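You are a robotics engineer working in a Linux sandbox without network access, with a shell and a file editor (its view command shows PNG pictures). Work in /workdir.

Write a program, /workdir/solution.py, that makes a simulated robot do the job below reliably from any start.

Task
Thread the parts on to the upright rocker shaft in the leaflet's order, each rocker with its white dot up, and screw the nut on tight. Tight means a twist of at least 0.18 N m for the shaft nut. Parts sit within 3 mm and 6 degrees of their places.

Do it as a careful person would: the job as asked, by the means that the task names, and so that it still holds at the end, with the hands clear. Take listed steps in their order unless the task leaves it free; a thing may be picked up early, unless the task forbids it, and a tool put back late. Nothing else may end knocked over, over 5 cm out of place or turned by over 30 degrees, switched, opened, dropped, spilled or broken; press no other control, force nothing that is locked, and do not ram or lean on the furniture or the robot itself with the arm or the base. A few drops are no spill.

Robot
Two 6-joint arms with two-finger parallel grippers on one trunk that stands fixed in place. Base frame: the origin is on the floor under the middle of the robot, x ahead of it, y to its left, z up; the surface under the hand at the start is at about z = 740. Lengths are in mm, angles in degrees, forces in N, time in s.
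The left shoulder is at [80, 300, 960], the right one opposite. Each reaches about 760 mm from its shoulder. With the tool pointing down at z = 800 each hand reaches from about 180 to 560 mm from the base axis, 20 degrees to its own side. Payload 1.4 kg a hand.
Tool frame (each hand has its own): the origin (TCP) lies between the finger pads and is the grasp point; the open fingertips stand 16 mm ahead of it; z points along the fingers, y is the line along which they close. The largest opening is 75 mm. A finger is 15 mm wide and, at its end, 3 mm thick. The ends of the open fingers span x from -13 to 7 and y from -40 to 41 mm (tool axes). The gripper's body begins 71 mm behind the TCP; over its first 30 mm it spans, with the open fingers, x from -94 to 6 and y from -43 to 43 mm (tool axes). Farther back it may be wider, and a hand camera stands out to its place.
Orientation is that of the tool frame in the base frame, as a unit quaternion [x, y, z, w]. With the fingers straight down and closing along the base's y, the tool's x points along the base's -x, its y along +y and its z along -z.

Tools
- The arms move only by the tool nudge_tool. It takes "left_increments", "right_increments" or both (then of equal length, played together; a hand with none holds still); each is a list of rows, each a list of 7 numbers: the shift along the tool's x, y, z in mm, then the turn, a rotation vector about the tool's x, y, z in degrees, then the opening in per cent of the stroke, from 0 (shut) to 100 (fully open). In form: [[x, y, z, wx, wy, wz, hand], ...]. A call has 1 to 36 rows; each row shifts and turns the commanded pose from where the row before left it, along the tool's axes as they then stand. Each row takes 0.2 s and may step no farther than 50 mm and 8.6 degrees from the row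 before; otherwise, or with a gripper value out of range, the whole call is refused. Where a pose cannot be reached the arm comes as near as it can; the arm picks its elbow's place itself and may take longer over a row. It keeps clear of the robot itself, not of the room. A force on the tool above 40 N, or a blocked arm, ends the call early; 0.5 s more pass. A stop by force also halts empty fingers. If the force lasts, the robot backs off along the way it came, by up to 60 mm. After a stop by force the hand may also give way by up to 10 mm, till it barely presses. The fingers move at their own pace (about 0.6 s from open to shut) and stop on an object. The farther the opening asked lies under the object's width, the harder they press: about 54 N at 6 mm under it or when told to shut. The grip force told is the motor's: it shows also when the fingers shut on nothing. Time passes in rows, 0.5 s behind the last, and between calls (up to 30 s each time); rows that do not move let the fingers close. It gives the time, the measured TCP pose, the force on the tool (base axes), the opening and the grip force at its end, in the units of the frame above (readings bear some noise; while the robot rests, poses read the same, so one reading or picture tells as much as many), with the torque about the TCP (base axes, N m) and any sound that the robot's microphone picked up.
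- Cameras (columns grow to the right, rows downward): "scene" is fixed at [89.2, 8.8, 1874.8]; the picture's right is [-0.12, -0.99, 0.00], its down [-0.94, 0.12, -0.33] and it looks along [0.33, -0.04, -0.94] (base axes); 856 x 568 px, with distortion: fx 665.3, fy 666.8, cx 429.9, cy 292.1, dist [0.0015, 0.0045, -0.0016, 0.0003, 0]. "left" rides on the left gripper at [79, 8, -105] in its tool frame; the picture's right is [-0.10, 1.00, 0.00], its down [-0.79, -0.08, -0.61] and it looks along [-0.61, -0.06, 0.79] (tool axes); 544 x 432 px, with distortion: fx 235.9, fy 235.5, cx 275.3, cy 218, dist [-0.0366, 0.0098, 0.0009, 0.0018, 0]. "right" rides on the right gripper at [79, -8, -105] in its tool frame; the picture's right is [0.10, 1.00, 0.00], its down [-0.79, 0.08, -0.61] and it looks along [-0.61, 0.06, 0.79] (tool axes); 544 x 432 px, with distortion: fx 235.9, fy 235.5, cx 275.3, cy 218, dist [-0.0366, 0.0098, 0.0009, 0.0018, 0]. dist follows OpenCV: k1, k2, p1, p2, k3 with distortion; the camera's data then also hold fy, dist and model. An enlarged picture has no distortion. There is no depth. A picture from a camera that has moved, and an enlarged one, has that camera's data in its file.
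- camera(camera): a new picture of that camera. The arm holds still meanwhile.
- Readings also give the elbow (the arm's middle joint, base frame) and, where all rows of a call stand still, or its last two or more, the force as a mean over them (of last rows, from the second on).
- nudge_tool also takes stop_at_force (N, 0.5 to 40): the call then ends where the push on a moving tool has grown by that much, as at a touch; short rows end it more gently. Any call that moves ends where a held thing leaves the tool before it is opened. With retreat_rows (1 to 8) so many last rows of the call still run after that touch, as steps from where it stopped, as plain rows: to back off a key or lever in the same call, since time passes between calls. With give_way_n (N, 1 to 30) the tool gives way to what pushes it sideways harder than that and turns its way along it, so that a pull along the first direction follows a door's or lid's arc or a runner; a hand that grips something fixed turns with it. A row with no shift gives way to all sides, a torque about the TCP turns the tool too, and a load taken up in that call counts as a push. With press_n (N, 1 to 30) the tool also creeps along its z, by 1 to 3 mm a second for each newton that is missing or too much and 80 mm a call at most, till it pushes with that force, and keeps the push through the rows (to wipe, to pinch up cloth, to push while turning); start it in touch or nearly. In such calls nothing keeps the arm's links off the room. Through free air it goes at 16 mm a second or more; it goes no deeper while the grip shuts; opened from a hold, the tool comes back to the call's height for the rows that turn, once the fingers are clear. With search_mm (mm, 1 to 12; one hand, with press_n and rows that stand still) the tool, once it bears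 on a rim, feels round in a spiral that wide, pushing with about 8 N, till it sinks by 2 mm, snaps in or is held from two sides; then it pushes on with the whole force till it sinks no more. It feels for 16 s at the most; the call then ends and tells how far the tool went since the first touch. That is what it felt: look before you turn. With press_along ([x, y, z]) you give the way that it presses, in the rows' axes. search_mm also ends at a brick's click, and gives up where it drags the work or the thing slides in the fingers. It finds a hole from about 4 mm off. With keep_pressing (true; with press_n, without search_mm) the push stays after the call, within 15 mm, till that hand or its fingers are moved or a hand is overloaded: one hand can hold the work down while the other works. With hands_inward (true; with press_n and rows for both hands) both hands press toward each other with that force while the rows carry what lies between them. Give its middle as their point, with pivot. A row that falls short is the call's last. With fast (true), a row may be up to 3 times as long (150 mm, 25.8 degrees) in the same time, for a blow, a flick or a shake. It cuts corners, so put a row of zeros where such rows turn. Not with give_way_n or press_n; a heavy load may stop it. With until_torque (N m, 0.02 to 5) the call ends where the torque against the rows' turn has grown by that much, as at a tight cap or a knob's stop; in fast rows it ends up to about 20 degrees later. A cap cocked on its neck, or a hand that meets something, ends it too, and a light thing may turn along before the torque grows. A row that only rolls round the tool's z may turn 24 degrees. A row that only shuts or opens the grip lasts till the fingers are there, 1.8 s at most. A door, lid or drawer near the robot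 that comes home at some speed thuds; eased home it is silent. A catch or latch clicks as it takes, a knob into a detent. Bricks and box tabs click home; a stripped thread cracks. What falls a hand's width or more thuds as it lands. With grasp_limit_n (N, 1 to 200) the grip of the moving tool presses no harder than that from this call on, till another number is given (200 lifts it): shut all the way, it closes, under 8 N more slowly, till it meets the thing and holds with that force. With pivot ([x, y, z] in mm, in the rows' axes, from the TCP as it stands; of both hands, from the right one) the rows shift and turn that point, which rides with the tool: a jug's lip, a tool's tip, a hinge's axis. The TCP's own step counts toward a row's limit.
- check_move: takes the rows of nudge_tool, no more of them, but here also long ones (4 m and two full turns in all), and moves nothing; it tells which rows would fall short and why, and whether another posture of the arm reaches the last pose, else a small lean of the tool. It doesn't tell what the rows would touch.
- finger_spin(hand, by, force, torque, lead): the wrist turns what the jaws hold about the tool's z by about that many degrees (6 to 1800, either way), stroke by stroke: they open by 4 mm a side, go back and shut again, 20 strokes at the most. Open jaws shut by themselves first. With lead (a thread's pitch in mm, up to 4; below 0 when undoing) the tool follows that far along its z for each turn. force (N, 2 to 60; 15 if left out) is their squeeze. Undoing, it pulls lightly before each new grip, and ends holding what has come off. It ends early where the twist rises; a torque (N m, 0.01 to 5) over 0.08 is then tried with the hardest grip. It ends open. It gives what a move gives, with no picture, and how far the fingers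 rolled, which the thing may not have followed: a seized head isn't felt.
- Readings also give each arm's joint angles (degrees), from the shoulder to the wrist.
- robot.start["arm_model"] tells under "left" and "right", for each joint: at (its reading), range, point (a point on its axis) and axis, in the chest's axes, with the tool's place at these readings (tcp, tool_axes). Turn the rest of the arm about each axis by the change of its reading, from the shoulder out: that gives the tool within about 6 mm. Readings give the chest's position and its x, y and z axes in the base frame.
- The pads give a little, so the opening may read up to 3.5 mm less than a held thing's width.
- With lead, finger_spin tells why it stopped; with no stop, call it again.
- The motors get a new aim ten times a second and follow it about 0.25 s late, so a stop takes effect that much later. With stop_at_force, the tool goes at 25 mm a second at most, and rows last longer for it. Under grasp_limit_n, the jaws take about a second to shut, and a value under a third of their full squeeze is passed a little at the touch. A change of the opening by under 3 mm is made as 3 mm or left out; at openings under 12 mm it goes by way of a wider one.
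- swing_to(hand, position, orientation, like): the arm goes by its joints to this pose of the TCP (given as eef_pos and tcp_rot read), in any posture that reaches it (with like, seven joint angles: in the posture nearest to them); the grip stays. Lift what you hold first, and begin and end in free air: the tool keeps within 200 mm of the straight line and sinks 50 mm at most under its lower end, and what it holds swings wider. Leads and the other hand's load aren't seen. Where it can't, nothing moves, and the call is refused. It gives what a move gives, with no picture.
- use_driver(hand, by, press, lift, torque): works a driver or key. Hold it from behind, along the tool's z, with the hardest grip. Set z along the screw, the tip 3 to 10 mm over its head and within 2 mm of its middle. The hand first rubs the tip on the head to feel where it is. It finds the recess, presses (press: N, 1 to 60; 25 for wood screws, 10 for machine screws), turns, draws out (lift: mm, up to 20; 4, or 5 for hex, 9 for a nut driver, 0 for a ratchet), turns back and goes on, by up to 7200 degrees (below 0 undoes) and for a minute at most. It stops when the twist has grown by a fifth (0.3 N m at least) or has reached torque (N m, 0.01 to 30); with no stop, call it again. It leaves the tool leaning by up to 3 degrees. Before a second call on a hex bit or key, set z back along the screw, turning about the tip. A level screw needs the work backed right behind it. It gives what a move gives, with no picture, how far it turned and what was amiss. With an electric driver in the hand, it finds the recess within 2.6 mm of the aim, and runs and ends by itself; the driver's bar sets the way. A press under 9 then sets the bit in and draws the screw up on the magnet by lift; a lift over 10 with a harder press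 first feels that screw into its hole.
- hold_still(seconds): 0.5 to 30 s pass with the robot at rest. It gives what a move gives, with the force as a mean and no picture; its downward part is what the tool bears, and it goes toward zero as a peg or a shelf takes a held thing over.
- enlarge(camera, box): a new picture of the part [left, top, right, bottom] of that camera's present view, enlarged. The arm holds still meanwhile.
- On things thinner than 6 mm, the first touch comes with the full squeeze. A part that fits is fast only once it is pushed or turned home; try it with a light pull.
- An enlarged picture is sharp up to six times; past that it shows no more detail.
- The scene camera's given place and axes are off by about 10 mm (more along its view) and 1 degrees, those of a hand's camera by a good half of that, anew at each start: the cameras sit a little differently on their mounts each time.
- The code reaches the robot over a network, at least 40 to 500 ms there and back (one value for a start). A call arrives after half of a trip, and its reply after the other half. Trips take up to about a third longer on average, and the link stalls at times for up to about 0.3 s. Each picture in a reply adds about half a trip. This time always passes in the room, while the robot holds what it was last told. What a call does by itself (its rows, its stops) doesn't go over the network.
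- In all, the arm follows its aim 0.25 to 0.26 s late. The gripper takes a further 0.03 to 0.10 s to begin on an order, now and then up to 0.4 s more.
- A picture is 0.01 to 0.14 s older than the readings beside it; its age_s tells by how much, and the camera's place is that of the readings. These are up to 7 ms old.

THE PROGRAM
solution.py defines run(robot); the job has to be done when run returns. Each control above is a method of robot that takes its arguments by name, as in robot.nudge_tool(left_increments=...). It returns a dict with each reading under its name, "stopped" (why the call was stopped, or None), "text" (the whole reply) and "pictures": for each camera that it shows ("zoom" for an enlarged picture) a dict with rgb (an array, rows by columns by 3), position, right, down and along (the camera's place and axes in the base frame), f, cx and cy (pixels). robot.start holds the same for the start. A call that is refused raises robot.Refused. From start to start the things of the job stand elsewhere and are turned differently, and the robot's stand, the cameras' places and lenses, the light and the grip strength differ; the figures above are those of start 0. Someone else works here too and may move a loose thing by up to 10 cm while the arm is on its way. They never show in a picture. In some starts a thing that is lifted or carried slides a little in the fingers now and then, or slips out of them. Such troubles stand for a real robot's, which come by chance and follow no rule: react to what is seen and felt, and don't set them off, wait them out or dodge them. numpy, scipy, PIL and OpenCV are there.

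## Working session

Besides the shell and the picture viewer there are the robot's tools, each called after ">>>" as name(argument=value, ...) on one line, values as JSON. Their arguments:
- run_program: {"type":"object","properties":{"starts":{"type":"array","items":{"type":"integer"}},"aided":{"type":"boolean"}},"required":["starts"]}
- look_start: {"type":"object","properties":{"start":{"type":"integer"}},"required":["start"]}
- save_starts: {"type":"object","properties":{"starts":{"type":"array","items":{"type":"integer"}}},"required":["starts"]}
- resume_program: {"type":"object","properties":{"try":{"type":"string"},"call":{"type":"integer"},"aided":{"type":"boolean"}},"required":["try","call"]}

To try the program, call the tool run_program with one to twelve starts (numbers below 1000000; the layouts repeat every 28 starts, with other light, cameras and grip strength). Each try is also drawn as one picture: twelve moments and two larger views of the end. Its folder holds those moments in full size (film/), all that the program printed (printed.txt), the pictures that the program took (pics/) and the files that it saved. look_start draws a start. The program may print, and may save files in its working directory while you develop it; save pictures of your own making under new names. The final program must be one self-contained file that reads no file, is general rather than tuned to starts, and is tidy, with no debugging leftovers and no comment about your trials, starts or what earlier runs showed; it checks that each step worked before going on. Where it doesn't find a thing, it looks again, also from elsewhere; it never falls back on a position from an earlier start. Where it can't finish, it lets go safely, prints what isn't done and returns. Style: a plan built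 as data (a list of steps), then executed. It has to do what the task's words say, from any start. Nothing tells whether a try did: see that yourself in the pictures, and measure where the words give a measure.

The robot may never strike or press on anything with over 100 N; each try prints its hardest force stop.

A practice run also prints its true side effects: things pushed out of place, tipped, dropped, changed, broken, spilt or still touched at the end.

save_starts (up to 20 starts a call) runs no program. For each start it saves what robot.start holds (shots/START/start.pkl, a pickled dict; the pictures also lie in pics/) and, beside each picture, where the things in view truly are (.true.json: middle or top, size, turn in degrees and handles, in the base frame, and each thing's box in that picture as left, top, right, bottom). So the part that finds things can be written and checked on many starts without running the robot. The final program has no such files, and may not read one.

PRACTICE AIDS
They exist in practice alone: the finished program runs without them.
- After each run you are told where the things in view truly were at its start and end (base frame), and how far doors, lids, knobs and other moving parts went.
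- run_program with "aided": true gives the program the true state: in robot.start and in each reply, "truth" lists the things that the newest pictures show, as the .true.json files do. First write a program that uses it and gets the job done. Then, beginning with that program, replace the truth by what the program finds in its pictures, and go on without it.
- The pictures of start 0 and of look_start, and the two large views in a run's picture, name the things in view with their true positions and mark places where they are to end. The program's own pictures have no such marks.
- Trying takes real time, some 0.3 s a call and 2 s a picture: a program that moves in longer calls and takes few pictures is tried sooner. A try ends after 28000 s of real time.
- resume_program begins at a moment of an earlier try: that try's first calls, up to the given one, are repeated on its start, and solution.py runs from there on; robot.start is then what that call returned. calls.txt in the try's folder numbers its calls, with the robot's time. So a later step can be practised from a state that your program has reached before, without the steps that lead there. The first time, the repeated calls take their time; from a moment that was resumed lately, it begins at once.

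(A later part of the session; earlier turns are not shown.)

```bash
cd /workdir; cat src/f_arm.py src/i_bench.py
```

```text
# ---------------------------------------------------------------- arms

class Trouble(Exception):
    """A step did not go as it should."""


class Wire:
    """An open line of edges."""

    frame = np.eye(4)

    def __init__(self, corners):
        self.corners = corners

    def edges(self, eye, pitch):
        return [line_points(a, b, pitch) for a, b in zip(self.corners, self.corners[1:])]

    def holds(self, points):
        return np.zeros(points.shape[:-1], bool)


def error_rates(side, poses):
    """How the hand's true pose depends on errors of the joints, the arm's stand and the tool, and on sag."""
    _, points, axes = posture(side, poses)
    tcp, tool = poses[..., None, :3, 3], np.swapaxes(poses[..., :3, :3], -1, -2)
    stand = np.eye(3) + 0 * tool

    def turns(about, through):
        return np.concatenate([np.radians(np.cross(about, tcp - through)), about], -1)

    def shifts(along):
        return np.concatenate([along, 0 * along], -1)

    levers = ((points[..., 4:5, :] - points[..., 1:4, :]) * np.cross(axes[..., 1:4, :], UP)).sum(-1) / 300
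    sag = turns(axes, points)[..., 1:4, :] * (levers - [0.9, 0.6, 0.1])[..., None]
    return np.swapaxes(np.concatenate([turns(axes, points), sag, shifts(tool), turns(tool, tcp), shifts(stand),
                                       turns(stand[..., :2, :], points[..., :1, :])], -2), -1, -2)


ERROR_DOUBT = spread(1.5, 1.5, 1.5, 2.5, 2, 2, 0.6, 0.6, 1.5, 3, 2, 3, 0.6, 0.6, 0.6, 16, 14, 5, 0.8, 0.8)
LOCAL_DOUBT = spread(1.0, 1.0, 0.8, 0.2, 0.2, 0.2)


def friction(side, reading):
    """Degrees by which each joint trails its aim; at the shoulder that grows with the reach."""
    reach = norm((carry(reading, WRIST) - foot_of(side))[:2])
    return np.array([0.22, 0.0018 * reach, 0.38, 0.33, 0.35, 0.25])


class Arm:
    """One arm with its camera. It learns from its pictures how far its readings are off, and moves in true poses."""

    def __init__(self, robot, name):
        self.robot, self.name, self.side = robot, name, SIDES[name]
        self.error, self.doubt = np.zeros(len(ERROR_DOUBT)), ERROR_DOUBT.copy()
        self.rng = np.random.default_rng(0)
        self.adrift = True        # the robot's own aim is not known exactly
        self.ways = np.zeros(6)   # the way each joint went last
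        self.take(robot.start)
        self.aim, self.grip = self.reading.copy(), 100.0
        self.load = None          # the part in the hand, with its pose in the tool's frame
        self.lens = robot.start["pictures"][name]
        self.told_mount = inverse(self.reading) @ camera_pose(self.lens)
        self.mount, self.mount_quality = self.told_mount, 0.2

    def take(self, reply):
        self.reply = reply
        self.reading = pose(reply[self.name + "_eef_pos"],
                            Rotation.from_quat(reply[self.name + "_tcp_rot"]).as_matrix())
        self.opening, self.torque = reply[self.name + "_opening"], reply[self.name + "_torque"]
        self.adrift |= bool(reply["stopped"]) or any("out of reach" in key for key in reply)

    def offset(self, poses, readings, sign):
        twist = sign * error_rates(self.side, readings) @ self.error
        result = poses.copy()
        result[..., :3, 3] += twist[..., :3]
        result[..., :3, :3] = Rotation.from_rotvec(twist[..., 3:], degrees=True).as_matrix() @ poses[..., :3, :3]
        return result

    @property
    def pose(self):
        return self.offset(self.reading, self.reading, 1)

    @property
    def load_pose(self):
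        return self.pose @ self.load.frame

    def readings_for(self, poses):
        return self.offset(poses, self.offset(poses, poses, -1), -1)

    def freedom(self, poses):
        """For each pose the degrees left to the end of a joint, or the millimetres left to the robot's trunk."""
        readings = self.readings_for(poses)
        camera = np.einsum("nij,mj->nmi", readings[:, :3, :3], CAMERA.corners) + readings[:, None, :3, 3]
        readings[:, 2, 3] += 5
        return np.minimum(freedom(posture(self.side, readings)[0]), gap_to(TRUNK, camera).min(1))

    # -- moving

    def send(self, rows, **options):
        for first in range(0, len(rows), 36):
            self.take(self.robot.nudge_tool(**{self.name + "_increments": rows[first:first + 36]}, **options))
            if self.reply["stopped"]:
                break
        if self.adrift:
            self.aim = self.reading.copy()
        return not self.reply["stopped"]

    def rows_to(self, aim, step):
        change = difference(aim, self.aim)
        count = int(max(norm(change[:3]) / step, norm(change[3:]) / min(step / 2, 8.5))) + 1
        rows = []
        for _ in range(count):
            back = self.aim[:3, :3].T
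            rows.append([*(back @ change[:3] / count).tolist(), *(back @ change[3:] / count).tolist(), self.grip])
            self.aim = moved(self.aim, change[:3] / count, change[3:] / count)
        return rows

    def rest(self, count=1):
        return [[0.0] * 6 + [self.grip]] * count

    def leading(self, reading):
        """The aim that brings the hand to a reading against the friction of the joints."""
        signs = np.array([-self.side, 1, 1, 1, self.side, -self.side])
        lead = error_rates(self.side, reading)[:, :6] @ (signs * self.ways * friction(self.side, reading))
        return moved(reading, lead[:3], lead[3:])

    def follow(self, poses, step=40.0, free=True, **options):
        """Goes through true poses; False after a stop. A free move also shows where the robot's own aim lies."""
        readings = self.readings_for(np.array(poses))
        rows = []
        for reading, way in zip(readings, np.diff(posture(self.side, np.array([self.reading, *readings]))[0], axis=0)):
            self.ways = np.clip(self.ways + way / 0.12, -1, 1)
            rows += self.rows_to(self.leading(reading), step)
        if not self.send(rows + self.rest(), **options):
            return False
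        if free:
            lag = difference(self.leading(self.reading), self.aim) * (1.0 if self.adrift else 0.3)
            self.aim, self.adrift = moved(self.aim, lag[:3], lag[3:]), False
        return True

    def move(self, poses, step=40.0, **options):
        if not self.follow(poses, step, **options):
            raise Trouble(f"the {self.name} hand was stopped: {self.reply['stopped']}")

    def glide(self, stops):
        """Goes through polar stops that are known to be in free air."""
        self.move(sweep(self.side, np.array([to_polar(self.side, self.pose), *stops]), 28.0)[1:])

    def wring(self, poses, limit):
        """Turns the load clockwise through these poses, or up to a twist; gives the twist at the end."""
        if self.follow(poses, 17.0, free=False, **{"until_torque": limit} if limit else {}):
            return self.torque[2]
        if "torque" not in self.reply["stopped"]:
            raise Trouble(f"the {self.name} hand was stopped: {self.reply['stopped']}")
        return limit

    def miss(self, target):
        return difference(target, self.pose)

    def settle(self, target, within=(1.5, 1.5, 1.5)):
        """Tries until the hand is about so near the target along x, y and z."""
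        for _ in range(5):
            if norm(self.miss(target)[:3] / within) < 1:
                return
            self.move([target], 10.0)
        if norm(self.miss(target)[:3] / within) > 4:
            raise Trouble(f"the {self.name} hand does not get to its place")

    def open_to(self, width, **options):
        self.grip = float(np.clip(width / 0.75, 0, 100))
        self.send(self.rest(), **options)

    def route(self, target, room, gap):
        """Poses along a way to the target that leaves about this gap, or None. A load stays over the bench."""
        load = [Block(self.load.corners, drawn=False)] if self.load else []
        ends = np.array([to_polar(self.side, self.pose), to_polar(self.side, target)])
        opening = max(self.opening, 0.75 * self.grip)
        end_poses = from_polar(self.side, ends)
        end_gaps = room.clearance(self.side, end_poses, opening, load)
        least_freedom = min(self.freedom(end_poses).min() - 3, 0)
        least_inland = min(room.inland(end_poses).min() - 15, 60) if load else 0

        def free(poses):
            able = (self.freedom(poses) >= least_freedom) & (room.inland(poses) >= least_inland)
            if able.any():
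                away = norm(poses[able][:, None, :3, 3] - end_poses[:, :3, 3])
                needed = np.minimum((end_gaps - 2 + 0.008 * gap * away).min(1), gap)
                able[able] = room.clearance(self.side, poses[able], opening, load) >= needed
            return able

        @functools.lru_cache(None)
        def joined(a, b):
            return all(free(sweep(self.side, stops[[a, b]], pitch)).all() for pitch in (50.0, 10.0))

        scatter = self.rng.normal([-0.4, 0, 1, 0, 0, 0], 1, (400, 6)) * [90, 14, 80, 25, 12, 0]
        stops = ends[self.rng.integers(0, 2, 400)] + scatter * self.rng.uniform(0.3, 1.5, (400, 1))
        stops = np.vstack([ends, stops[free(from_polar(self.side, stops))][:70]])
        lengths = norm((stops[:, None] - stops) * [1, 7, 1, 2, 2, 2]) + 30
        for _ in range(500):
            before, way = dijkstra(lengths, indices=1, return_predecessors=True)[1], [0]
            while way[-1] not in (1, -9999):
                way.append(before[way[-1]])
            if way[-1] != 1:
                break
            blocked = next((leg for leg in zip(way, way[1:]) if not joined(*leg)), None)
            if blocked is None:
                return sweep(self.side, stops[way], 6.0 + gap)
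            lengths[blocked] = lengths[blocked[::-1]] = 0
        return None

    def travel(self, target, room):
        for gap in (22, 22, 14, 14, 8, 4):
            way = self.route(target, room, gap)
            if way is not None:
                return self.move(way[1:])
        raise Trouble(f"there is no free way for the {self.name} hand")

    # -- looking

    def picture(self, points, margin=12.0):
        """An enlarged picture of the surroundings of some points."""
        whole = Picture(dict(self.lens, dist=None), self.pose @ self.mount)
        shot = zoom(self.robot, self.name, whole, points, margin, 4.0)
        self.reading = camera_pose(shot) @ inverse(self.told_mount)
        return Picture(shot, self.pose @ self.mount)

    def hand_solids(self):
        return placed(fingers(round(self.opening)) + [PALM], self.pose)

    def without_hand(self, picture):
        for hull, frame in self.hand_solids():
            picture.hide(carry(frame, hull.corners))
        return picture

    def overview(self):
        shot = self.robot.camera(camera=self.name)["pictures"][self.name]
        return self.without_hand(Picture(shot, self.pose @ self.mount))

    def view(self, corners, doubt):
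        """A picture, with the hand left out, of where a thing with these corners may be."""
        doubt = doubt + self.doubt_at(np.mean(corners, 0))
        return self.without_hand(self.picture(corners, 8 + 2 * np.sqrt(np.trace(doubt[:3, :3]))))

    def find(self, picture, solids, expected, doubt, least, screens=(), tries=24):
        """Fits a thing near where it is expected, and learns from that; gives its pose, or None."""
        doubt = doubt + self.doubt_at(expected[:3, 3])
        fit = locate(picture, solids, expected, doubt, screens, tries)
        if fit.quality < least:
            return None
        if surprise(fit.frame, expected, doubt) > 40:
            return fit.frame
        seen = self.learn(fit, expected, doubt)
        picture.frame = self.pose @ self.mount
        return seen

    def calibrate_camera(self):
        """Finds from the outline of the open fingers where the camera sits on the hand."""
        shot = self.robot.enlarge(camera=self.name, box=[160, 150, 390, 330])["pictures"]["zoom"]
        picture = Picture(shot, self.told_mount)
        edges = placed([Wire((FINGER_EDGE + [0, self.opening / 2, 0]) * [1, sign, 1]) for sign in (1, -1)], np.eye(4))
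        (_, start), = search(picture, edges, [pose(self.told_mount[:3, 2] * d) for d in range(-30, 31, 2)], 20)
        fit = refine([picture], edges, start, spread(9, 6, 9, 0.4, 0.4, 0.4), prior=np.eye(4))
        if fit.quality > self.mount_quality:
            self.mount, self.mount_quality = inverse(fit.frame) @ self.told_mount, fit.quality

    def rates_at(self, place):
        """How a thing at this place seems to move as the errors change."""
        rates = -error_rates(self.side, self.reading)
        rates[:3] += np.radians(np.cross(rates[3:].T, place - self.pose[:3, 3])).T
        return rates

    def doubt_at(self, place):
        rates = self.rates_at(place)
        return rates @ self.doubt @ rates.T + LOCAL_DOUBT

    def learn(self, fit, expected, doubt):
        """Corrects the errors from where a thing was seen; gives its pose as it seems after that."""
        in_hand = inverse(self.pose) @ fit.frame
        gain = self.doubt @ self.rates_at(expected[:3, 3]).T @ np.linalg.inv(doubt)
        self.error = self.error + gain @ difference(fit.frame, expected)
        self.doubt = self.doubt - gain @ (doubt - fit.doubt) @ gain.T
        return self.pose @ in_hand


def zoom(robot, camera, whole, points, margin, most):
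    pixels = whole.project(points)
    half = (np.ptp(pixels, axis=0) / 2 + margin * whole.scale(np.mean(points, 0))) / whole.size
    half = np.clip(half.max(), 0.5 / most, 0.5) * whole.size
    middle = np.clip((pixels.min(0) + pixels.max(0)) / 2, half, whole.size - half)
    corners = np.r_[middle - half, middle + half].round().astype(int).tolist()
    return robot.enlarge(camera=camera, box=corners)["pictures"]["zoom"]


# ---------------------------------------------------------------- the bench

FIXTURE = placed(plate() + shaft(), np.eye(4))
BASE, END = placed(plate(), np.eye(4)), placed(shaft(SHOULDER - 2), pose(-TIP * UP))
SLAB = box((-50, -40, 0), (50, 40, 19)).corners
ROD = box((-12, -12, 0), (12, 12, TIP)).corners
CUPBOARD = box((-1200, 40, -TABLE), (-390, 900, 1200)).corners     # in the plate's frame
DRAG = 0.4     # degrees by which the nut, as it gets tight, drags each part round on the one below


def columns(places, radius, height):
    """Balls that fill upright columns on these places."""
    return np.array([[x, y, TABLE + z, radius] for x, y, _ in places
                     for z in np.arange(radius, height, 1.5 * radius)]).reshape(-1, 4)


def straightened(picture, frame):
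    """A pose of the fixture, set right by where its plate and the end of its shaft show, each by itself."""
    for _ in range(3):
        base = refine([picture], BASE, frame, spread(2, 2, 0, 0, 0, 1), placed(shaft(), frame)).frame
        end = locate(picture, END, base @ pose(TIP * UP), spread(2, 2, 0, 0, 0, 0), tries=1, pitch=0.5).frame
        frame = moved(base, spin=np.degrees(np.cross(base[:3, 2], unit(end[:3, 3] - base[:3, 3]))))
    return frame


class Bench:
    """What is known of the plate with its stack, of the loose parts, and of what else is in the way."""

    def __init__(self, robot):
        self.robot, self.correction = robot, np.eye(4)
        self.plate = self.whole = self.top = None
        self.newest = None     # a part that is on the shaft but not yet known to sit in its place
        self.stack, self.parts, self.strangers, self.walls, self.clearings = [], [], [], [], []

    @property
    def seat(self):
        """How high over the bench the next part comes to sit."""
        return SEAT + sum(part.kind.height for part in self.stack)

    @property
    def seat_yaw(self):
        """The yaw at which the next part is set, so that it ends in line with the plate."""
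        return yaw_of(self.plate) + DRAG * (len(self.stack) + 1)

    @property
    def threaded(self):
        return self.stack + [self.newest] * (self.newest is not None)

    @property
    def finished(self):
        """The parts as they will sit on the shaft."""
        seats = np.cumsum([SEAT] + [kind.height for kind in ORDER])
        return [Part(kind, self.on_shaft(seat)) for kind, seat in zip(ORDER, seats)]

    def loose(self, kind):
        return [part for part in self.parts if part.kind is kind]

    def on_shaft(self, height):
        return moved(self.plate, height * UP)

    def away(self, frame):
        """How far a thing is from the shaft."""
        return norm(frame[:2, 3] - self.plate[:2, 3])

    def overview(self):
        shot = self.robot.camera(camera="scene")["pictures"]["scene"]
        self.whole = Picture(shot, self.correction @ camera_pose(shot))
        return self.whole

    def picture(self, points, margin):
        shot = zoom(self.robot, "scene", self.whole, points, margin, 6.0)
        return Picture(shot, self.correction @ camera_pose(shot))

    def find_plate(self, charts):
        """Finds the plate among the lumps on some charts, and from its upright shaft how the scene camera is tilted."""
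        for sizes, chart in itertools.product(((24, 55), (7, 24)), charts):
            for place, _ in sorted(chart.lumps(*sizes), key=lambda lump: norm(lump[0][:2])):
                picture = self.picture([place, place + TIP * UP], 70)
                guesses = [level(place, yaw) for yaw in range(0, 180, 10)]
                rough = best_fit(picture, FIXTURE, guesses, 45, spread(25, 25, 12, 1, 1, 20), pitch=2.0).frame
                fit = locate(picture, FIXTURE, level(rough[:3, 3], yaw_of(rough)), spread(3, 3, 12, 1, 1, 2), (), 40)
                if fit.quality > 0.56:
                    seen = straightened(picture, fit.frame)
                    upright = turn_vector(level(UP, yaw_of(seen)) @ inverse(seen))
                    found = on_table(swung(seen, picture.frame[:3, 3], upright), picture)
                    self.correction = found @ inverse(seen) @ self.correction
                    self.plate = moved(found, spin=UP * 180 * (found[:2, 1] @ found[:2, 3] < 0))
                    return True
        return False

    def chart(self, picture):
        chart = Chart(picture)
        for corners in [carry(self.plate, SLAB), carry(self.plate, ROD)] + [part.corners for part in self.threaded]:
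            chart.account_for(corners)
        return chart

    def survey(self):
        """Brings the list of loose things up to date from the scene camera."""
        chart = self.chart(self.overview())
        self.parts = [part for part in self.parts if chart.wood[chart.under(part.balls[:, :3])].mean() < 0.3]
        self.strangers = [place for place in self.strangers if not chart.wood[cell_of(place)]]
        self.note_lumps(chart, self.picture)
        self.walls, self.top = chart.walls(), chart.top
        self.clearings = [place for place in chart.clearings() if 120 < norm(place - self.plate[:3, 3]) < 290]

    def note_lumps(self, chart, closer):
        """Looks closely at each lump that is new."""
        for part in self.parts:
            chart.account_for(part.corners)
        picture = None
        for place, _ in chart.lumps(7, 24):
            known = [*self.strangers, *(ball[:3] for part in self.parts for ball in part.balls)]
            if norm(place - self.plate[:3, 3]) > 520 or any(norm(place[:2] - other[:2]) < 14 for other in known):
                continue
            if picture is None or not picture.shows(picture.project(place + ring_points(50, 0, 30)[0])).all():
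                picture = closer([place], 55)
            part = identify(picture, place, placed(shaft(), self.plate))
            if part is None:
                self.strangers.append(place)
            elif all(norm(part.frame[:3, 3] - other.frame[:3, 3]) > 15 for other in self.parts):
                self.parts.append(part)

    def find_on_shaft(self, kind):
        """The part of this kind that the scene camera shows on the shaft over the stack, or None."""
        self.overview()
        picture = self.picture([self.on_shaft(height)[:3, 3] for height in (self.seat, TIP)], 42)
        yaws = range(0, 360, 10) if kind.sides else [0]
        for heights in ([self.seat], np.arange(self.seat + 8, TIP, 10)):
            guesses = [moved(self.on_shaft(height), spin=yaw * UP) for height in heights for yaw in yaws]
            fit = best_fit(picture, kind.solids, guesses, 3, spread(1, 1, 3, 1, 1, 20), placed(shaft(), self.plate))
            sight, aside = fit.frame[:3, 3] - picture.frame[:3, 3], (self.plate - fit.frame)[:2, 3]
            frame = moved(fit.frame, sight * (aside @ sight[:2]) / (sight[:2] @ sight[:2]))
            height = frame[2, 3] - TABLE
            if fit.quality > max(kind.least, 0.5) and self.away(frame) < 2 and height > self.seat - 5:
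                return Part(kind, level(self.on_shaft(height)[:3, 3], yaw_of(frame)))
        return None

    def room(self, things=None, with_shaft=True):
        """What is in the way: the fixed things and these parts, or all the parts as they are."""
        slab = carry(self.plate, list(itertools.product(range(-40, 41, 16), range(-30, 31, 15), [7])))
        balls = [np.c_[slab, np.full(len(slab), 11)], columns(self.strangers, 16, 60), columns(self.walls, 10, 140)]
        balls += [part.balls for part in (self.parts + self.threaded if things is None else things)]
        balls += [columns([self.plate[:3, 3]], 8, TIP)] * with_shaft
        return Room(balls, [Block(carry(self.plate, CUPBOARD), drawn=False)], self.top)

    def room_without(self, part):
        return self.room([other for other in self.parts if other is not part] + self.threaded)

    def room_off_shaft(self):
        return self.room(self.parts, with_shaft=False)
```

```bash
cd /workdir; cat src/j_plan.py; sed -n 1,200p src/k_job.py
```

```text
# ---------------------------------------------------------------- choosing holds

HOVER, BACK_OFF, WIDE, SPARE = 55.0, 55.0, 48.0, 15.0
OVER_TIP = TIP + 25
LEAN_HEIGHT = TIP - 55      # a part can go down so far before the hand has to lean clear of the shaft
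LOW_LEAN, FIRST_TURN = 60, 50
Hold = namedtuple("Hold", "arm slant lean askew")
Course = namedtuple("Course", "merit first last lean drop")
Choice = namedtuple("Choice", "merit how part hold goal")


def ease(arm, poses, room, opening):
    """For each row of poses the reach and the room that there is to spare; under zero it cannot be done."""
    spare = np.minimum(arm.freedom(poses.reshape(-1, 4, 4)).reshape(len(poses), -1).min(1), SPARE)
    able = spare > 0
    if able.any():
        gaps = room.clearance(arm.side, poses[able].reshape(-1, 4, 4), opening).reshape(able.sum(), -1).min(1)
        spare[able] = np.minimum(spare[able], 1.5 * gaps - 1.5)
    return spare


def backed_off(poses):
    return poses @ pose((0, 0, -BACK_OFF))


def holds_of(sides, arms, leans=range(5, 51, 5)):
    slants = [(side + off, abs(off)) for side in sides for off in range(-24, 25, 8)]
    return [Hold(arm, slant, lean, askew) for arm in arms for lean in leans
            for slant, askew in slants or [(slant, 0) for slant in range(0, 360, 15)]]


def hand_on(frame, height, slant, lean):
    """The pose of a hand with its fingertips at this height on a part's axis."""
    return grip_pose(frame[:3, 3] + height * UP, yaw_of(frame) + slant, lean)


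def bench_ease(holds, frame, height, opening, room):
    """How well each hold can come down on a part that lies on the bench in this pose."""
    merits = np.zeros(len(holds))
    for arm in {hold.arm for hold in holds}:
        chosen = [number for number, hold in enumerate(holds) if hold.arm is arm]
        slants, leans, askew = np.array([holds[number][1:] for number in chosen], float).T
        poses = np.repeat(hand_on(frame, height, slants, leans)[:, None], 3, 1)
        poses[..., 2, 3] += [0, 20, HOVER]
        spare = ease(arm, poses, room, opening)
        sideways = wrap(yaw_of(frame) + slants - to_polar(arm.side, frame)[1])
        awkward = ((leans - 30) / 40) ** 2 + (askew / 40) ** 2 + (sideways / 250) ** 2
        merits[chosen] = np.minimum(spare, spare / (1 + awkward))
    return merits


def suits_shaft(kind, hold):
    """Whether what juts out of the part stays clear of the fingers when they lean low."""
    return hold.askew <= (8 if kind is PEDESTAL else 16)


def best_course(bench, room, kind, hold):
    """The best headings and lean with which a hold takes a part over the tip and down to its seat."""
    arm, seat = hold.arm, bench.seat
    if not suits_shaft(kind, hold):
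        return Course(-1, 0, 0, 0, 0)
    bearing = to_polar(arm.side, bench.plate)[1]
    if kind.sides:
        last = bearing + wrap(bench.seat_yaw + hold.slant - bearing)
        headings = [(first, last) for first in np.linspace(last, bearing, 4)]
    else:
        headings = [(first, first - FIRST_TURN * (kind is NUT)) for first in bearing + np.arange(-45, 46, 15)]
    leans = [hold.lean] * (seat >= LEAN_HEIGHT) + [LOW_LEAN] * (kind not in (COLLAR, NUT))
    ways = [(*pair, lean, drop) for pair in headings for lean in leans for drop in ([0] if bench.stack else [0, 7, 14])]
    middle = max(LEAN_HEIGHT, seat + 3)
    stops = np.array([[(OVER_TIP, first, hold.lean), (middle, first, hold.lean), (middle, first, lean),
                       (middle, last, lean), (seat + drop, last, lean)] for first, last, lean, drop in ways])
    poses = grip_pose(bench.plate[:3, 3] + (stops[..., :1] + kind.grip_height) * UP, stops[..., 1], stops[..., 2])
    merits = ease(arm, np.concatenate([poses, backed_off(poses[:, -1:])], 1), room, kind.width + 14)
    merits /= [1 + abs(first - last) / 400 + drop / 10 + (lean != leans[0]) for first, last, lean, drop in ways]
    return Course(merits.max(), *ways[merits.argmax()])


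def best_regrip(bench, arms, part):
    """The hold on a part on the shaft, and the turn with it, that bring the part nearest to its place."""
    kind, room = part.kind, bench.room_off_shaft()
    wanted = wrap(bench.seat_yaw - yaw_of(part.frame)) if kind.sides else 0
    turns = [wanted] + [share * way for share in (0.75, 0.5, 0.3) for way in (wanted, wanted - 360 * np.sign(wanted))
                        if abs(wanted) > 20]
    heights = np.array([part.frame[2, 3]] * 2 + [TABLE + bench.seat]) + kind.grip_height
    places = np.c_[np.tile(bench.plate[:2, 3], (3, 1)), heights]
    options = [(0.0, None, None)]
    for hold, angle in itertools.product(holds_of(kind.sides, arms, [LOW_LEAN]), turns):
        if suits_shaft(kind, hold):
            poses = grip_pose(places, yaw_of(part.frame) + hold.slant + angle * np.array([0, 0.5, 1]), hold.lean)
            spare = ease(hold.arm, np.vstack([poses, backed_off(poses[::2])])[None], room, kind.width + 18)[0]
            options.append((min(spare, 8) / (20 + abs(wrap(wanted - angle)) + hold.askew), hold, angle))
    _, hold, angle = max(options, key=lambda option: option[0])
    if hold is None:
        raise Trouble(f"no hand can take the {kind.name} where it sits on the shaft")
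    return hold, angle


def best_strokes(bench, arms):
    """The arm, the lean, the first heading and the clockwise span with which the nut can be turned farthest."""
    room, options = bench.room_off_shaft(), []
    for arm, lean in itertools.product(arms, range(25, 51, 5)):
        headings = to_polar(arm.side, bench.plate)[1] - np.linspace(-60, 60, 17)
        poses = grip_pose(bench.on_shaft(THREAD_START + NUT.grip_height)[:3, 3], headings, lean)
        spare = ease(arm, np.stack([poses, backed_off(poses)], 1), room, WIDE)
        if (spare > 4).any():
            run = largest(spare > 4)
            merit = run.sum() + spare[run].min() / 5 - lean / 20
            options.append((merit, arm, lean, headings[run][0], np.ptp(headings[run])))
    best = max(options, key=lambda option: option[0], default=None)
    if best is None or best[-1] < 20:
        raise Trouble("no hand can turn the nut")
    return best[1:]


def best_clearing(bench, arm):
    """The pose on the bench in which a hand can best set down what it holds."""
    places = np.array([level(place, yaw) for place in bench.clearings[:14] for yaw in range(0, 360, 15)])
    if not len(places):
        raise Trouble("there is no room on the bench")
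    poses = np.repeat((places @ inverse(arm.load.frame))[:, None], 2, 1)
    poses[..., 2, 3] += [0, HOVER]
    return places[ease(arm, poses, bench.room(), WIDE).argmax()]


def best_pick(parts, picks, goals):
    """The merit, the part and the number of the hold that suits both the picking and what follows."""
    merits = np.minimum(picks, goals)
    merits *= 1 + 0.01 * (picks + goals) * (merits > 0)
    which, number = np.unravel_index(merits.argmax(), merits.shape)
    return merits.max(), parts[which], number


def relays(bench, parts, holds, picks, goals):
    """Choices that lay a part down in a clearing, once or twice, to take it from there with a better hold."""
    kind, room = parts[0].kind, bench.room(bench.parts + bench.finished)
    places = [level(place, yaw) for place in bench.clearings[:14] for yaw in range(0, 360, 30 if kind.sides else 90)]
    eases = np.array([bench_ease(holds, place, kind.grip_height, WIDE, room) for place in places])
    for _ in range(2 if places else 0):
        onward = np.minimum(eases, goals).max(1, keepdims=True)
        worth = np.minimum(eases, onward) * (1 + 0.005 * np.maximum(eases + onward, 0))
        goals = worth.max(0)
        merit, part, number = best_pick(parts, picks, goals)
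        yield Choice(0.25 * merit, "lay", part, holds[number], places[worth[:, number].argmax()])
        goals = 0.25 * goals


def slides(bench, part, holds):
    """Choices that slide a part, with the fingertips in its bore, to where it is easier to take."""
    kind, room = part.kind, bench.room_without(part)
    hooks = holds_of((), {hold.arm for hold in holds}, (30, 40, 50))
    at_start = bench_ease(hooks, part.frame, kind.height + 1, 0, room)
    for shift in np.vstack([ring_points(length, 0, length / 2)[0] for length in (45, 90)]):
        frames = [moved(part.frame, share * shift) for share in np.linspace(0, 1, 12)]
        gaps = [room.gap(kind.balls_at(frame)) for frame in frames]
        if min(gaps) > min(gaps[0], 4) - 0.3 and room.inland(frames[-1]) > 40 and bench.away(frames[-1]) > 90:
            merits = np.min([at_start] + [bench_ease(hooks, f, kind.height + 1, 0, room) for f in frames[5::6]], 0)
            after = bench_ease(holds, frames[-1], kind.grip_height, WIDE, room).max()
            merit = min(merits.max(), max(after, 0.1)) * (1 + 0.01 * after) / (25 + 0.05 * norm(shift))
            yield Choice(merit, "slide", part, hooks[merits.argmax()], frames[-1])


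def best_courses(bench, kind, holds):
    room = bench.room_off_shaft()
    keys = [hold if kind.sides else hold._replace(slant=0) for hold in holds]
    courses = {key: best_course(bench, room, kind, key) for key in set(keys)}
    return [courses[key] for key in keys]


def pick_eases(bench, parts, holds):
    return np.array([bench_ease(holds, part.frame, part.kind.grip_height, WIDE, bench.room_without(part))
                     for part in parts])


def is_like(hold, other):
    return hold.arm is other.arm and abs(hold.lean - other.lean) <= 5 and abs(wrap(hold.slant - other.slant)) <= 15


def choose(bench, arms, parts, tried):
    """What to do next with one of these parts: take it to the shaft, or first lay or slide it elsewhere."""
    kind = parts[0].kind
    holds = holds_of(kind.sides, arms)
    courses = best_courses(bench, kind, holds)
    goals = np.array([course.merit for course in courses])
    picks = pick_eases(bench, parts, holds) * [0.75 ** sum(is_like(hold, other) for other in tried) for hold in holds]
    merit, part, number = best_pick(parts, picks, goals)
    choices = [Choice(merit, "take", part, holds[number], courses[number])]
    if merit < 4:
        choices += relays(bench, parts, holds, picks, goals)
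    if max(choice.merit for choice in choices) < 0.5:
        choices += [choice for part in parts for choice in slides(bench, part, holds)]
    best = max(choices, key=lambda choice: choice.merit)
    if best.merit <= 0:
        raise Trouble(f"no hand can take a {kind.name} from where it lies")
    return best


def eviction(bench, arms):
    """A choice that gets a part into the open which the stack would later make hard to take, or None."""
    for part in sorted(bench.parts, key=lambda part: bench.away(part.frame)):
        holds = holds_of(part.kind.sides, arms)
        far, later = (bench_ease(holds, part.frame, part.kind.grip_height, WIDE, room).max()
                      for room in (bench.room([], with_shaft=False), bench.room(bench.finished)))
        if later < min(6, 0.7 * far) or bench.away(part.frame) < 70:
            picks = pick_eases(bench, [part], holds)
            goals = np.array([course.merit for course in best_courses(bench, part.kind, holds)])
            choices = [*relays(bench, [part], holds, picks, goals), *slides(bench, part, holds)]
            best = max(choices, key=lambda choice: choice.merit, default=None)
            if best and best.merit > 0:
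                return best
    return None


# ---------------------------------------------------------------- the job

PLATE_VIEWS = [(0, 170, 170, 10), (-40, 150, 230, 25), (40, 150, 230, 25), (0, 110, 245, 35)]
FULL, LIGHT, GUIDING = 200, 6, 15     # grips, N
LOOKOUTS = [(230, 5, 50, 0, 13, 0), (230, -40, 50, 0, 13, 0), (380, -25, 70, 0, 26, 0)]     # polar, of the left hand
PITCH = 1.5
SNUG, TIGHT, TWIST, TWIST_PER_DEGREE = 0.15, 0.27, 0.33, 0.0034      # N m, as read: the joints add a little


def steps_between(start, end, pitch):
    return np.linspace(start, end, int(np.max(np.abs(np.subtract(end, start)) / pitch)) + 2)[1:]


class Job:
    def __init__(self, robot):
        self.robot, self.bench = robot, Bench(robot)
        self.arms = [Arm(robot, name) for name in SIDES]
        self.tried = []     # the holds that have been tried for the part that is due
        self.regrips, self.twist = 0, 0.0

    # -- getting ready

    def clear_view(self):
        for arm in self.arms:
            start = to_polar(arm.side, arm.pose)
            arm.glide([[*start[:2], 50, 0, 35, 0], [230, start[1], 50, 0, 20, 0], self.parking(arm)])

    @staticmethod
    def parking(arm):
        return np.array([230, 80 * arm.side, 50, 0, 20, 0])

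    def is_parked(self, arm):
        return norm(arm.miss(from_polar(arm.side, self.parking(arm))[0])[:3]) < 50

    def park(self, arm):
        if not self.is_parked(arm):
            arm.travel(from_polar(arm.side, self.parking(arm))[0], self.bench.room())

    def look_around(self, notice):
        """Holds each hand's camera high over the bench, for what the scene camera does not show."""
        for arm in self.arms:
            arm.open_to(75)
            for lookout in LOOKOUTS:
                arm.glide([np.multiply(lookout, [1, arm.side, 1, 1, 1, 1])])
                notice(arm)
            arm.glide([self.parking(arm)])

    def find_shaft(self):
        bench = self.bench
        if not bench.find_plate([Chart(bench.overview())]):
            charts = []
            self.look_around(lambda arm: charts.append(Chart(arm.overview())))
            if not bench.find_plate(charts):
                raise Trouble("the plate with the shaft is not to be seen")
        bench.survey()

    def calibrate_arms(self):
        for arm in self.arms:
            self.calibrate(arm)
            self.park(arm)

    def calibrate(self, arm):
        """Looks at the plate and its shaft from several sides to learn how far the arm's readings are off."""
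        plate, room = self.bench.plate, self.bench.room()
        corners = carry(plate, np.vstack([SLAB, ROD]))
        sightings = 0
        for slant, distance, height, lean in PLATE_VIEWS:
            heading = to_polar(arm.side, plate)[1] + slant
            places = [plate[:3, 3] + turn(UP * heading) @ [-distance - more, 0, height] for more in range(0, 200, 20)]
            views = hand_pose(places, heading, lean)
            views = views[ease(arm, views[:, None], room, 75) > 6]
            if len(views) and arm.route(views[0], room, 22) is not None:
                arm.travel(views[0], room)
                if sightings < 2:
                    arm.calibrate_camera()
                exact = spread(*np.zeros(6))
                sightings += arm.find(arm.view(corners, exact), FIXTURE, plate, exact, 0.45, (), 60) is not None
        if not sightings:
            raise Trouble(f"the {arm.name} hand's camera does not find the plate")

    def make_room(self):
        """Gets parts that lie hard by the shaft into the open before the stack stands in the way."""
        for _ in range(6):
            self.bench.survey()
            choice = eviction(self.bench, self.arms)
            if choice is None:
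                break
            getattr(self, choice.how)(choice)

    # -- on the bench

    def come_down(self, choice, height, opening):
        """Brings the fingertips on to the axis of a loose part, looking at it twice on the way."""
        part, (arm, slant, lean, _) = choice.part, choice.hold
        kind, room = part.kind, self.bench.room_without(part)
        arm.open_to(WIDE, grasp_limit_n=FULL)
        arm.travel(hand_on(part.frame, height + HOVER, slant, lean), self.bench.room())
        self.bench.parts.remove(part)
        for above, doubt in ((16, spread(6, 6, 0.5, 0.3, 0.3, 3)), (0, spread(1, 1, 0.5, 0.3, 0.3, 1))):
            frame = arm.find(arm.view(part.corners, doubt), kind.solids, part.frame, doubt, 0.42)
            if frame is None:
                raise Trouble(f"the {kind.name} is not where it lay")
            part.frame = level(frame[:3, 3], yaw_of(frame if kind.sides else part.frame))
            if bench_ease([choice.hold], part.frame, height, opening, room)[0] < -4:
                raise Trouble(f"the {kind.name} lies otherwise than it did")
            if arm.opening > opening + 5:
                arm.open_to(opening)
            arm.move([hand_on(part.frame, height + above, slant, lean)], 10.0)
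        arm.settle(hand_on(part.frame, height, slant, lean), (2.0, 2.0, 1.5))

    def pick(self, choice):
        arm = choice.hold.arm
        self.come_down(choice, choice.part.kind.grip_height, WIDE)
        self.take_hold(arm, choice.part, FULL)
        arm.move([moved(arm.pose, HOVER * UP)], 12.0)
        self.check_load(arm)

    @staticmethod
    def take_hold(arm, part, force):
        kind, held = part.kind, inverse(arm.pose) @ part.frame
        held[1, 3] = -held[1, 2] * kind.grip_height
        arm.open_to(0, grasp_limit_n=force)
        if not kind.width - 5 < arm.opening < kind.width + 3:
            raise Trouble(f"the fingers have not got the {kind.name} by its hub")
        arm.load = Part(kind, held)

    @staticmethod
    def check_load(arm):
        if arm.opening < arm.load.kind.width - 8:
            raise Trouble(f"the {arm.load.kind.name} has left the fingers")

    def see_load(self, arm, also=(), screens=()):
        """Measures how the part sits in the hand; gives the picture, which takes in some more points."""
        self.check_load(arm)
        kind, heading = arm.load.kind, yaw_of(arm.pose) + 180
        picture = arm.picture(np.vstack([carry(arm.pose, arm.load.corners), *also]), 10)
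        expected = arm.load_pose
        expected = moved(expected, -arm.pose[:3, 1] * carry(arm.load.frame, kind.grip_height * UP)[1])
        screens = arm.hand_solids() + list(screens)
        for slip in (1, 3):
            doubt = turned_spread(heading, 2 * slip, 0.3, 2 * slip, 1, 5 * slip, 5 * slip)
            fit = locate(picture, kind.solids, expected, doubt, screens, 40 * slip)
            if fit.quality > 0.5:
                break
        if fit.quality < 0.3:
            raise Trouble(f"the {kind.name} is not to be made out in the hand")
        arm.load.frame = inverse(arm.pose) @ fit.frame
        return picture

    @staticmethod
    def bearing_at(arm, frame):
        """The pose of the hand that has its load in this pose."""
        return frame @ inverse(arm.load.frame)

    def lay_down(self, arm, place):
        arm.travel(self.bearing_at(arm, moved(place, HOVER * UP)), self.bench.room())
        self.see_load(arm)
        arm.move([self.bearing_at(arm, moved(place, 6 * UP))], 12.0)
        arm.move([self.bearing_at(arm, moved(place, -1 * UP))], 3.0, free=False)
        self.let_go(arm, WIDE)
        arm.move([moved(arm.pose, HOVER * UP)], 12.0)

    @staticmethod
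    def let_go(arm, opening):
        arm.load = None
        arm.open_to(opening)

    def lay(self, choice):
        self.pick(choice)
        self.lay_down(choice.hold.arm, choice.goal)
        self.park(choice.hold.arm)

    def slide(self, choice):
        part, (arm, slant, lean, _) = choice.part, choice.hold
        self.come_down(choice, part.kind.height + 1, 0)
        end = level([*choice.goal[:2, 3], part.frame[2, 3]], yaw_of(part.frame))
        arm.move([hand_on(frame, part.kind.height + 1, slant, lean) for frame in
                  (pose(place, end[:3, :3]) for place in steps_between(part.frame[:3, 3], end[:3, 3], 8))], 10.0)
        arm.move([moved(arm.pose, HOVER * UP)], 10.0)
        self.park(arm)

    def seek(self, kind):
        """The loose parts of this kind."""
        bench = self.bench
        bench.survey()
        if not bench.loose(kind):
            bench.strangers = []
            bench.survey()
        if not bench.loose(kind):
            bench.strangers = []
            self.look_around(lambda arm: bench.note_lumps(bench.chart(arm.overview()), arm.picture))
        if not bench.loose(kind):
            raise Trouble(f"no {kind.name} is to be seen")
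        return bench.loose(kind)

    def fetch(self, kind):
        """Gets a part of this kind into a hand, in a hold that can take it to its seat."""
        for _ in range(6):
```

```bash
cd /workdir; sed -n 200,470p src/k_job.py
```

```text
        for _ in range(6):
            choice = choose(self.bench, self.arms, self.seek(kind), self.tried)
            self.tried.append(choice.hold)
            if choice.how == "take":
                self.pick(choice)
                return choice.hold, choice.goal
            getattr(self, choice.how)(choice)
            self.tried.pop()
        raise Trouble(f"no good hold on a {kind.name} was found")

    # -- on the shaft

    def see_shaft(self, arm, height):
        """Measures the load and, about this height, the shaft; gives the place of the shaft's foot as it seems."""
        bench = self.bench
        centre = bench.on_shaft(height)
        below = [moved(centre, rise * UP)[:3, 3] for rise in (-45, 0)]
        picture = self.see_load(arm, below, placed(shaft(), bench.plate))
        solids = placed(shaft(bench.seat), bench.plate)
        if height < bench.seat + 40:
            solids += bench.stack[-1].solids if bench.stack else placed(plate(), bench.plate)
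        solids = [(solid, inverse(centre) @ frame) for solid, frame in solids]
        screens = arm.hand_solids() + Part(arm.load.kind, arm.load_pose).solids
        frame = arm.find(picture, solids, centre, spread(*np.zeros(6)), 0.3, screens, 8)
        if frame is None:
            raise Trouble("the shaft is not to be made out")
        return frame[:3, 3] - height * UP

    def aim_at_tip(self, arm, heading):
        """Brings the load just over the tip; gives its pose there, taken down to the shaft's foot."""
        for height in (10, 4):
            foot = level(self.see_shaft(arm, TIP), self.yaw_for(arm, heading))
            target = self.bearing_at(arm, moved(foot, (TIP + height) * UP))
            if arm.freedom(target[None])[0] < -4:
                raise Trouble(f"the {arm.load.kind.name} has turned in the fingers")
            arm.move([target], 6.0)
        arm.settle(target, (1.5, 1.5, 6))
        return foot

    def mount(self, arm, heading, height, slack):
        """Sets the load on the shaft at a height under the tip, and aims anew whenever it catches."""
        over_tip = level(self.bench.on_shaft(OVER_TIP)[:3, 3], self.yaw_for(arm, heading))
        arm.travel(self.bearing_at(arm, over_tip), self.bench.room())
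        for _ in range(4):
            foot = self.aim_at_tip(arm, heading)
            if self.sink(arm, foot, height, 2.5, slack):
                return foot
            arm.move([self.bearing_at(arm, moved(foot, OVER_TIP * UP))], 6.0)
        raise Trouble(f"the {arm.load.kind.name} does not go on to the shaft")

    @staticmethod
    def yaw_for(arm, heading):
        """The yaw that the load has when it is level and the hand has this heading."""
        return heading + 90 - np.degrees(np.arctan2(arm.load.frame[1, 1], arm.load.frame[1, 0]))

    def sink(self, arm, foot, height, step, slack):
        """Takes the load down the shaft to a height; tells whether it has got there."""
        target = self.bearing_at(arm, moved(foot, height * UP))
        start = arm.pose[2, 3] - target[2, 3]
        arm.move([moved(target, rise * UP) for rise in steps_between(start, 0, step)], step + 3, free=False)
        if arm.miss(target)[2] < -slack:
            arm.move([moved(target, 0.8 * max(arm.miss(target)[2], -10) * UP)], step + 3, free=False)
        self.check_load(arm)
        return arm.miss(target)[2] >= -slack

    def lower(self, arm, foot, height, step, slack):
        """Sinks the load to a height; where it jams, it is eased up and centred on the shaft anew."""
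        for _ in range(3):
            if self.sink(arm, foot, height, step, slack):
                return
            arm.move([moved(arm.pose, 4 * UP)], 4.0, free=False)
            foot = level(self.see_shaft(arm, arm.load_pose[2, 3] - TABLE), yaw_of(foot))
        raise Trouble(f"the {arm.load.kind.name} does not go down the shaft")

    def lean_back(self, arm, frame, lean):
        """Lets the load, which the shaft keeps level, turn between the fingers while the hand leans further."""
        start = self.bearing_at(arm, frame)
        centre = frame[:3, 3] + arm.load.kind.grip_height * UP
        angles = steps_between(0, to_polar(arm.side, start)[4] - lean, 3.0)
        poses = [swung(start, centre, start[:3, 1] * angle) for angle in angles]
        arm.open_to(0, grasp_limit_n=LIGHT)
        arm.move(poses, 7.0, free=False)
        arm.load.frame = inverse(poses[-1]) @ frame
        arm.open_to(0, grasp_limit_n=GUIDING)

    def swing(self, arm, frame, angle):
        arm.move([self.bearing_at(arm, moved(frame, spin=UP * part)) for part in steps_between(0, angle, 5.0)],
                 12.0, free=False)

    def leave_seat(self, arm):
        self.let_go(arm, arm.load.kind.width + 14)
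        arm.move([backed_off(arm.pose)], 10.0)
        self.park(arm)

    def thread(self, kind):
        bench = self.bench
        (arm, _, lean, _), course = self.fetch(kind)
        foot = self.mount(arm, course.first, TIP - 9, 5.0)
        middle = max(LEAN_HEIGHT, bench.seat + 3)
        self.lower(arm, foot, middle, 4.0, 6.0)
        if course.lean != lean:
            self.lean_back(arm, moved(foot, middle * UP), course.lean)
        if kind.sides:
            self.swing(arm, moved(foot, middle * UP), wrap(bench.seat_yaw - yaw_of(foot)))
            foot = level(foot[:3, 3], bench.seat_yaw)
            for above in (course.drop + 16, course.drop + 5):
                self.lower(arm, foot, min(middle, bench.seat + above), 10.0, 8.0)
                foot = level(self.see_shaft(arm, bench.seat), bench.seat_yaw)
        self.lower(arm, foot, bench.seat + course.drop + 0.5, 4.0, 6.0)
        self.leave_seat(arm)

    def is_threaded(self, kind):
        self.bench.newest, self.regrips = self.bench.find_on_shaft(kind), 0
        if self.bench.newest:
            self.tried = []
        return self.bench.newest is not None

    def see_on_shaft(self, arm, part):
        """The pose of a part on the shaft, as it seems to an empty hand."""
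        doubt = spread(0.3, 0.3, 1.5, 1, 1, 1)
        screens = placed(shaft(), self.bench.plate)
        frame = arm.find(arm.view(part.corners, doubt), part.kind.solids, part.frame, doubt, 0.35, screens)
        if frame is None:
            raise Trouble(f"the {part.kind.name} is not to be made out on the shaft")
        return level(frame[:3, 3], yaw_of(part.frame))

    def amiss(self):
        """Whether the newest part is too far from its place; a little more passes once it has been put right."""
        part, slack = self.bench.newest, 0.8 * min(self.regrips, 4)
        askew = abs(wrap(yaw_of(part.frame) - self.bench.seat_yaw)) if part.kind.sides else 0
        return askew > 2.2 + slack or part.frame[2, 3] - TABLE - self.bench.seat > 3.5 + slack

    def put_right(self, kind):
        """Takes the newest part by its hub once more, if need be, to turn it to its place and push it home."""
        if not self.amiss():
            return
        bench, part = self.bench, self.bench.newest
        self.regrips += 1
        bench.survey()
        (arm, slant, lean, _), angle = best_regrip(bench, self.arms, part)
        arm.open_to(kind.width + 18, grasp_limit_n=FULL)
        arm.travel(backed_off(hand_on(part.frame, kind.grip_height, slant, lean)), bench.room())
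        frame = self.see_on_shaft(arm, part)
        grip = hand_on(frame, kind.grip_height, slant, lean)
        arm.move([grip], 8.0)
        arm.settle(grip)
        self.take_hold(arm, Part(kind, frame), GUIDING)
        self.swing(arm, moved(frame, 2 * UP), angle)
        foot = moved(frame, (TABLE - part.frame[2, 3]) * UP, angle * UP)
        self.lower(arm, foot, bench.seat, 4.0, 6.0)
        self.leave_seat(arm)

    def is_in_place(self, kind):
        bench = self.bench
        if self.regrips:
            bench.newest = bench.find_on_shaft(kind) or bench.newest
        if self.amiss():
            return False
        bench.stack.append(Part(kind, level(bench.on_shaft(bench.seat)[:3, 3], yaw_of(bench.newest.frame))))
        bench.newest = None
        return True

    # -- the nut

    def start_nut(self, kind):
        """Sets the nut on the tip and turns it into the thread."""
        (arm, *_), course = self.fetch(kind)
        foot = self.mount(arm, course.first, THREAD_START, 4.0)
        self.swing(arm, moved(foot, (THREAD_START - 1.5) * UP), -FIRST_TURN)
        self.leave_seat(arm)

    def tighten(self, kind):
        """Runs the nut down stroke by stroke until it is snug, and then turns it on until the twist is there.

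        That last turn is brisk, since the stack creeps round for as long as the nut drags on it.
        """
        bench, nut = self.bench, self.bench.newest
        arm, lean, first, span = best_strokes(bench, self.arms)

        def around(angles, press=0.0):
            return grip_pose(nut.frame[:3, 3] + (kind.grip_height - press) * UP, first - angles, lean)

        arm.open_to(WIDE, grasp_limit_n=FULL)
        arm.travel(backed_off(around(0)), bench.room())
        nut.frame = self.see_on_shaft(arm, nut)
        arm.move([around(0)], 8.0)
        for stroke in range(int(9 * 360 / span)):
            if stroke % 4 == 0:
                nut.frame = self.see_on_shaft(arm, nut)
            arm.settle(around(0))
            self.take_hold(arm, nut, FULL)
            snug = self.twist >= SNUG
            angle = min(span, (TWIST - self.twist) / TWIST_PER_DEGREE) if snug else span
            self.twist = arm.wring(around(steps_between(0, angle, 8.0), 1.0), None if snug else SNUG)
            self.let_go(arm, WIDE)
            if self.twist >= TIGHT:
                break
            angle = wrap(first + 180 - yaw_of(arm.pose))
            nut.frame[2, 3] = max(nut.frame[2, 3] - PITCH * angle / 360, TABLE + bench.seat - 2)
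            arm.move(around(steps_between(angle, 0, 8.0)), 17.0)
        arm.move([backed_off(arm.pose)], 10.0)
        self.park(arm)

    def is_tight(self, kind):
        bench = self.bench
        bench.newest = bench.find_on_shaft(kind) or bench.newest
        return self.twist >= TIGHT and bench.newest.frame[2, 3] < TABLE + bench.seat + 3

    # -- when a step fails

    def withdraw(self, arm):
        """Lets go of what a hand holds, on the shaft or in a clearing on the bench, and parks the hand."""
        bench = self.bench
        held = arm.load is not None and arm.opening > arm.load.kind.width - 8
        at_shaft = arm.pose[2, 3] > TABLE + SEAT and bench.away(arm.pose) < 30
        if held and not (at_shaft and arm.load_pose[2, 3] < TABLE + TIP - 3):
            arm.move([moved(arm.pose, 20 * UP)], 6.0)
            self.lay_down(arm, best_clearing(bench, arm))
        else:
            self.let_go(arm, max(WIDE, arm.opening + 10) if arm.opening > 6 else 0)
            if at_shaft:
                arm.move([backed_off(arm.pose)], 10.0)
            elif arm.pose[2, 3] < TABLE + HOVER:
                arm.move([moved(arm.pose, HOVER * UP)], 10.0)
        self.park(arm)

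    def recover(self):
        for arm in self.arms if self.bench.top is not None else ():
            for _ in range(3):
                if self.is_parked(arm) or self.attempt("withdraw", self.withdraw, arm):
                    break

    def attempt(self, name, act, *things):
        """Tells whether an act went through, and says why not."""
        try:
            act(*things)
            return True
        except (Trouble, self.robot.Refused) as trouble:
            print(f"{name}: {trouble}")
            return False


Step = namedtuple("Step", "name act check things", defaults=(None, ()))
PLAN = [Step("clear the scene camera's view", Job.clear_view),
        Step("find the shaft", Job.find_shaft),
        Step("calibrate the arms", Job.calibrate_arms),
        Step("make room round the shaft", Job.make_room),
        *(step for kind in ORDER for step in (
            Step(f"thread on a {kind.name}", Job.thread, Job.is_threaded, [kind]),
            Step(f"set the {kind.name} in its place", Job.put_right, Job.is_in_place, [kind]))),
        Step("start the nut on its thread", Job.start_nut, Job.is_threaded, [NUT]),
        Step("screw the nut on tight", Job.tighten, Job.is_tight, [NUT])]
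TRIES = 5


def carry_out(job, step):
    for _ in range(TRIES):
        went_through = job.attempt(step.name, step.act, job, *step.things)
        if not went_through:
            job.recover()
        if step.check(job, *step.things) if step.check else went_through:
            return True
    return False


def run(robot):
    job = Job(robot)
    for number, step in enumerate(PLAN):
        if not carry_out(job, step):
            print("Not done:", ", ".join(step.name for step in PLAN[number:]))
            return
```

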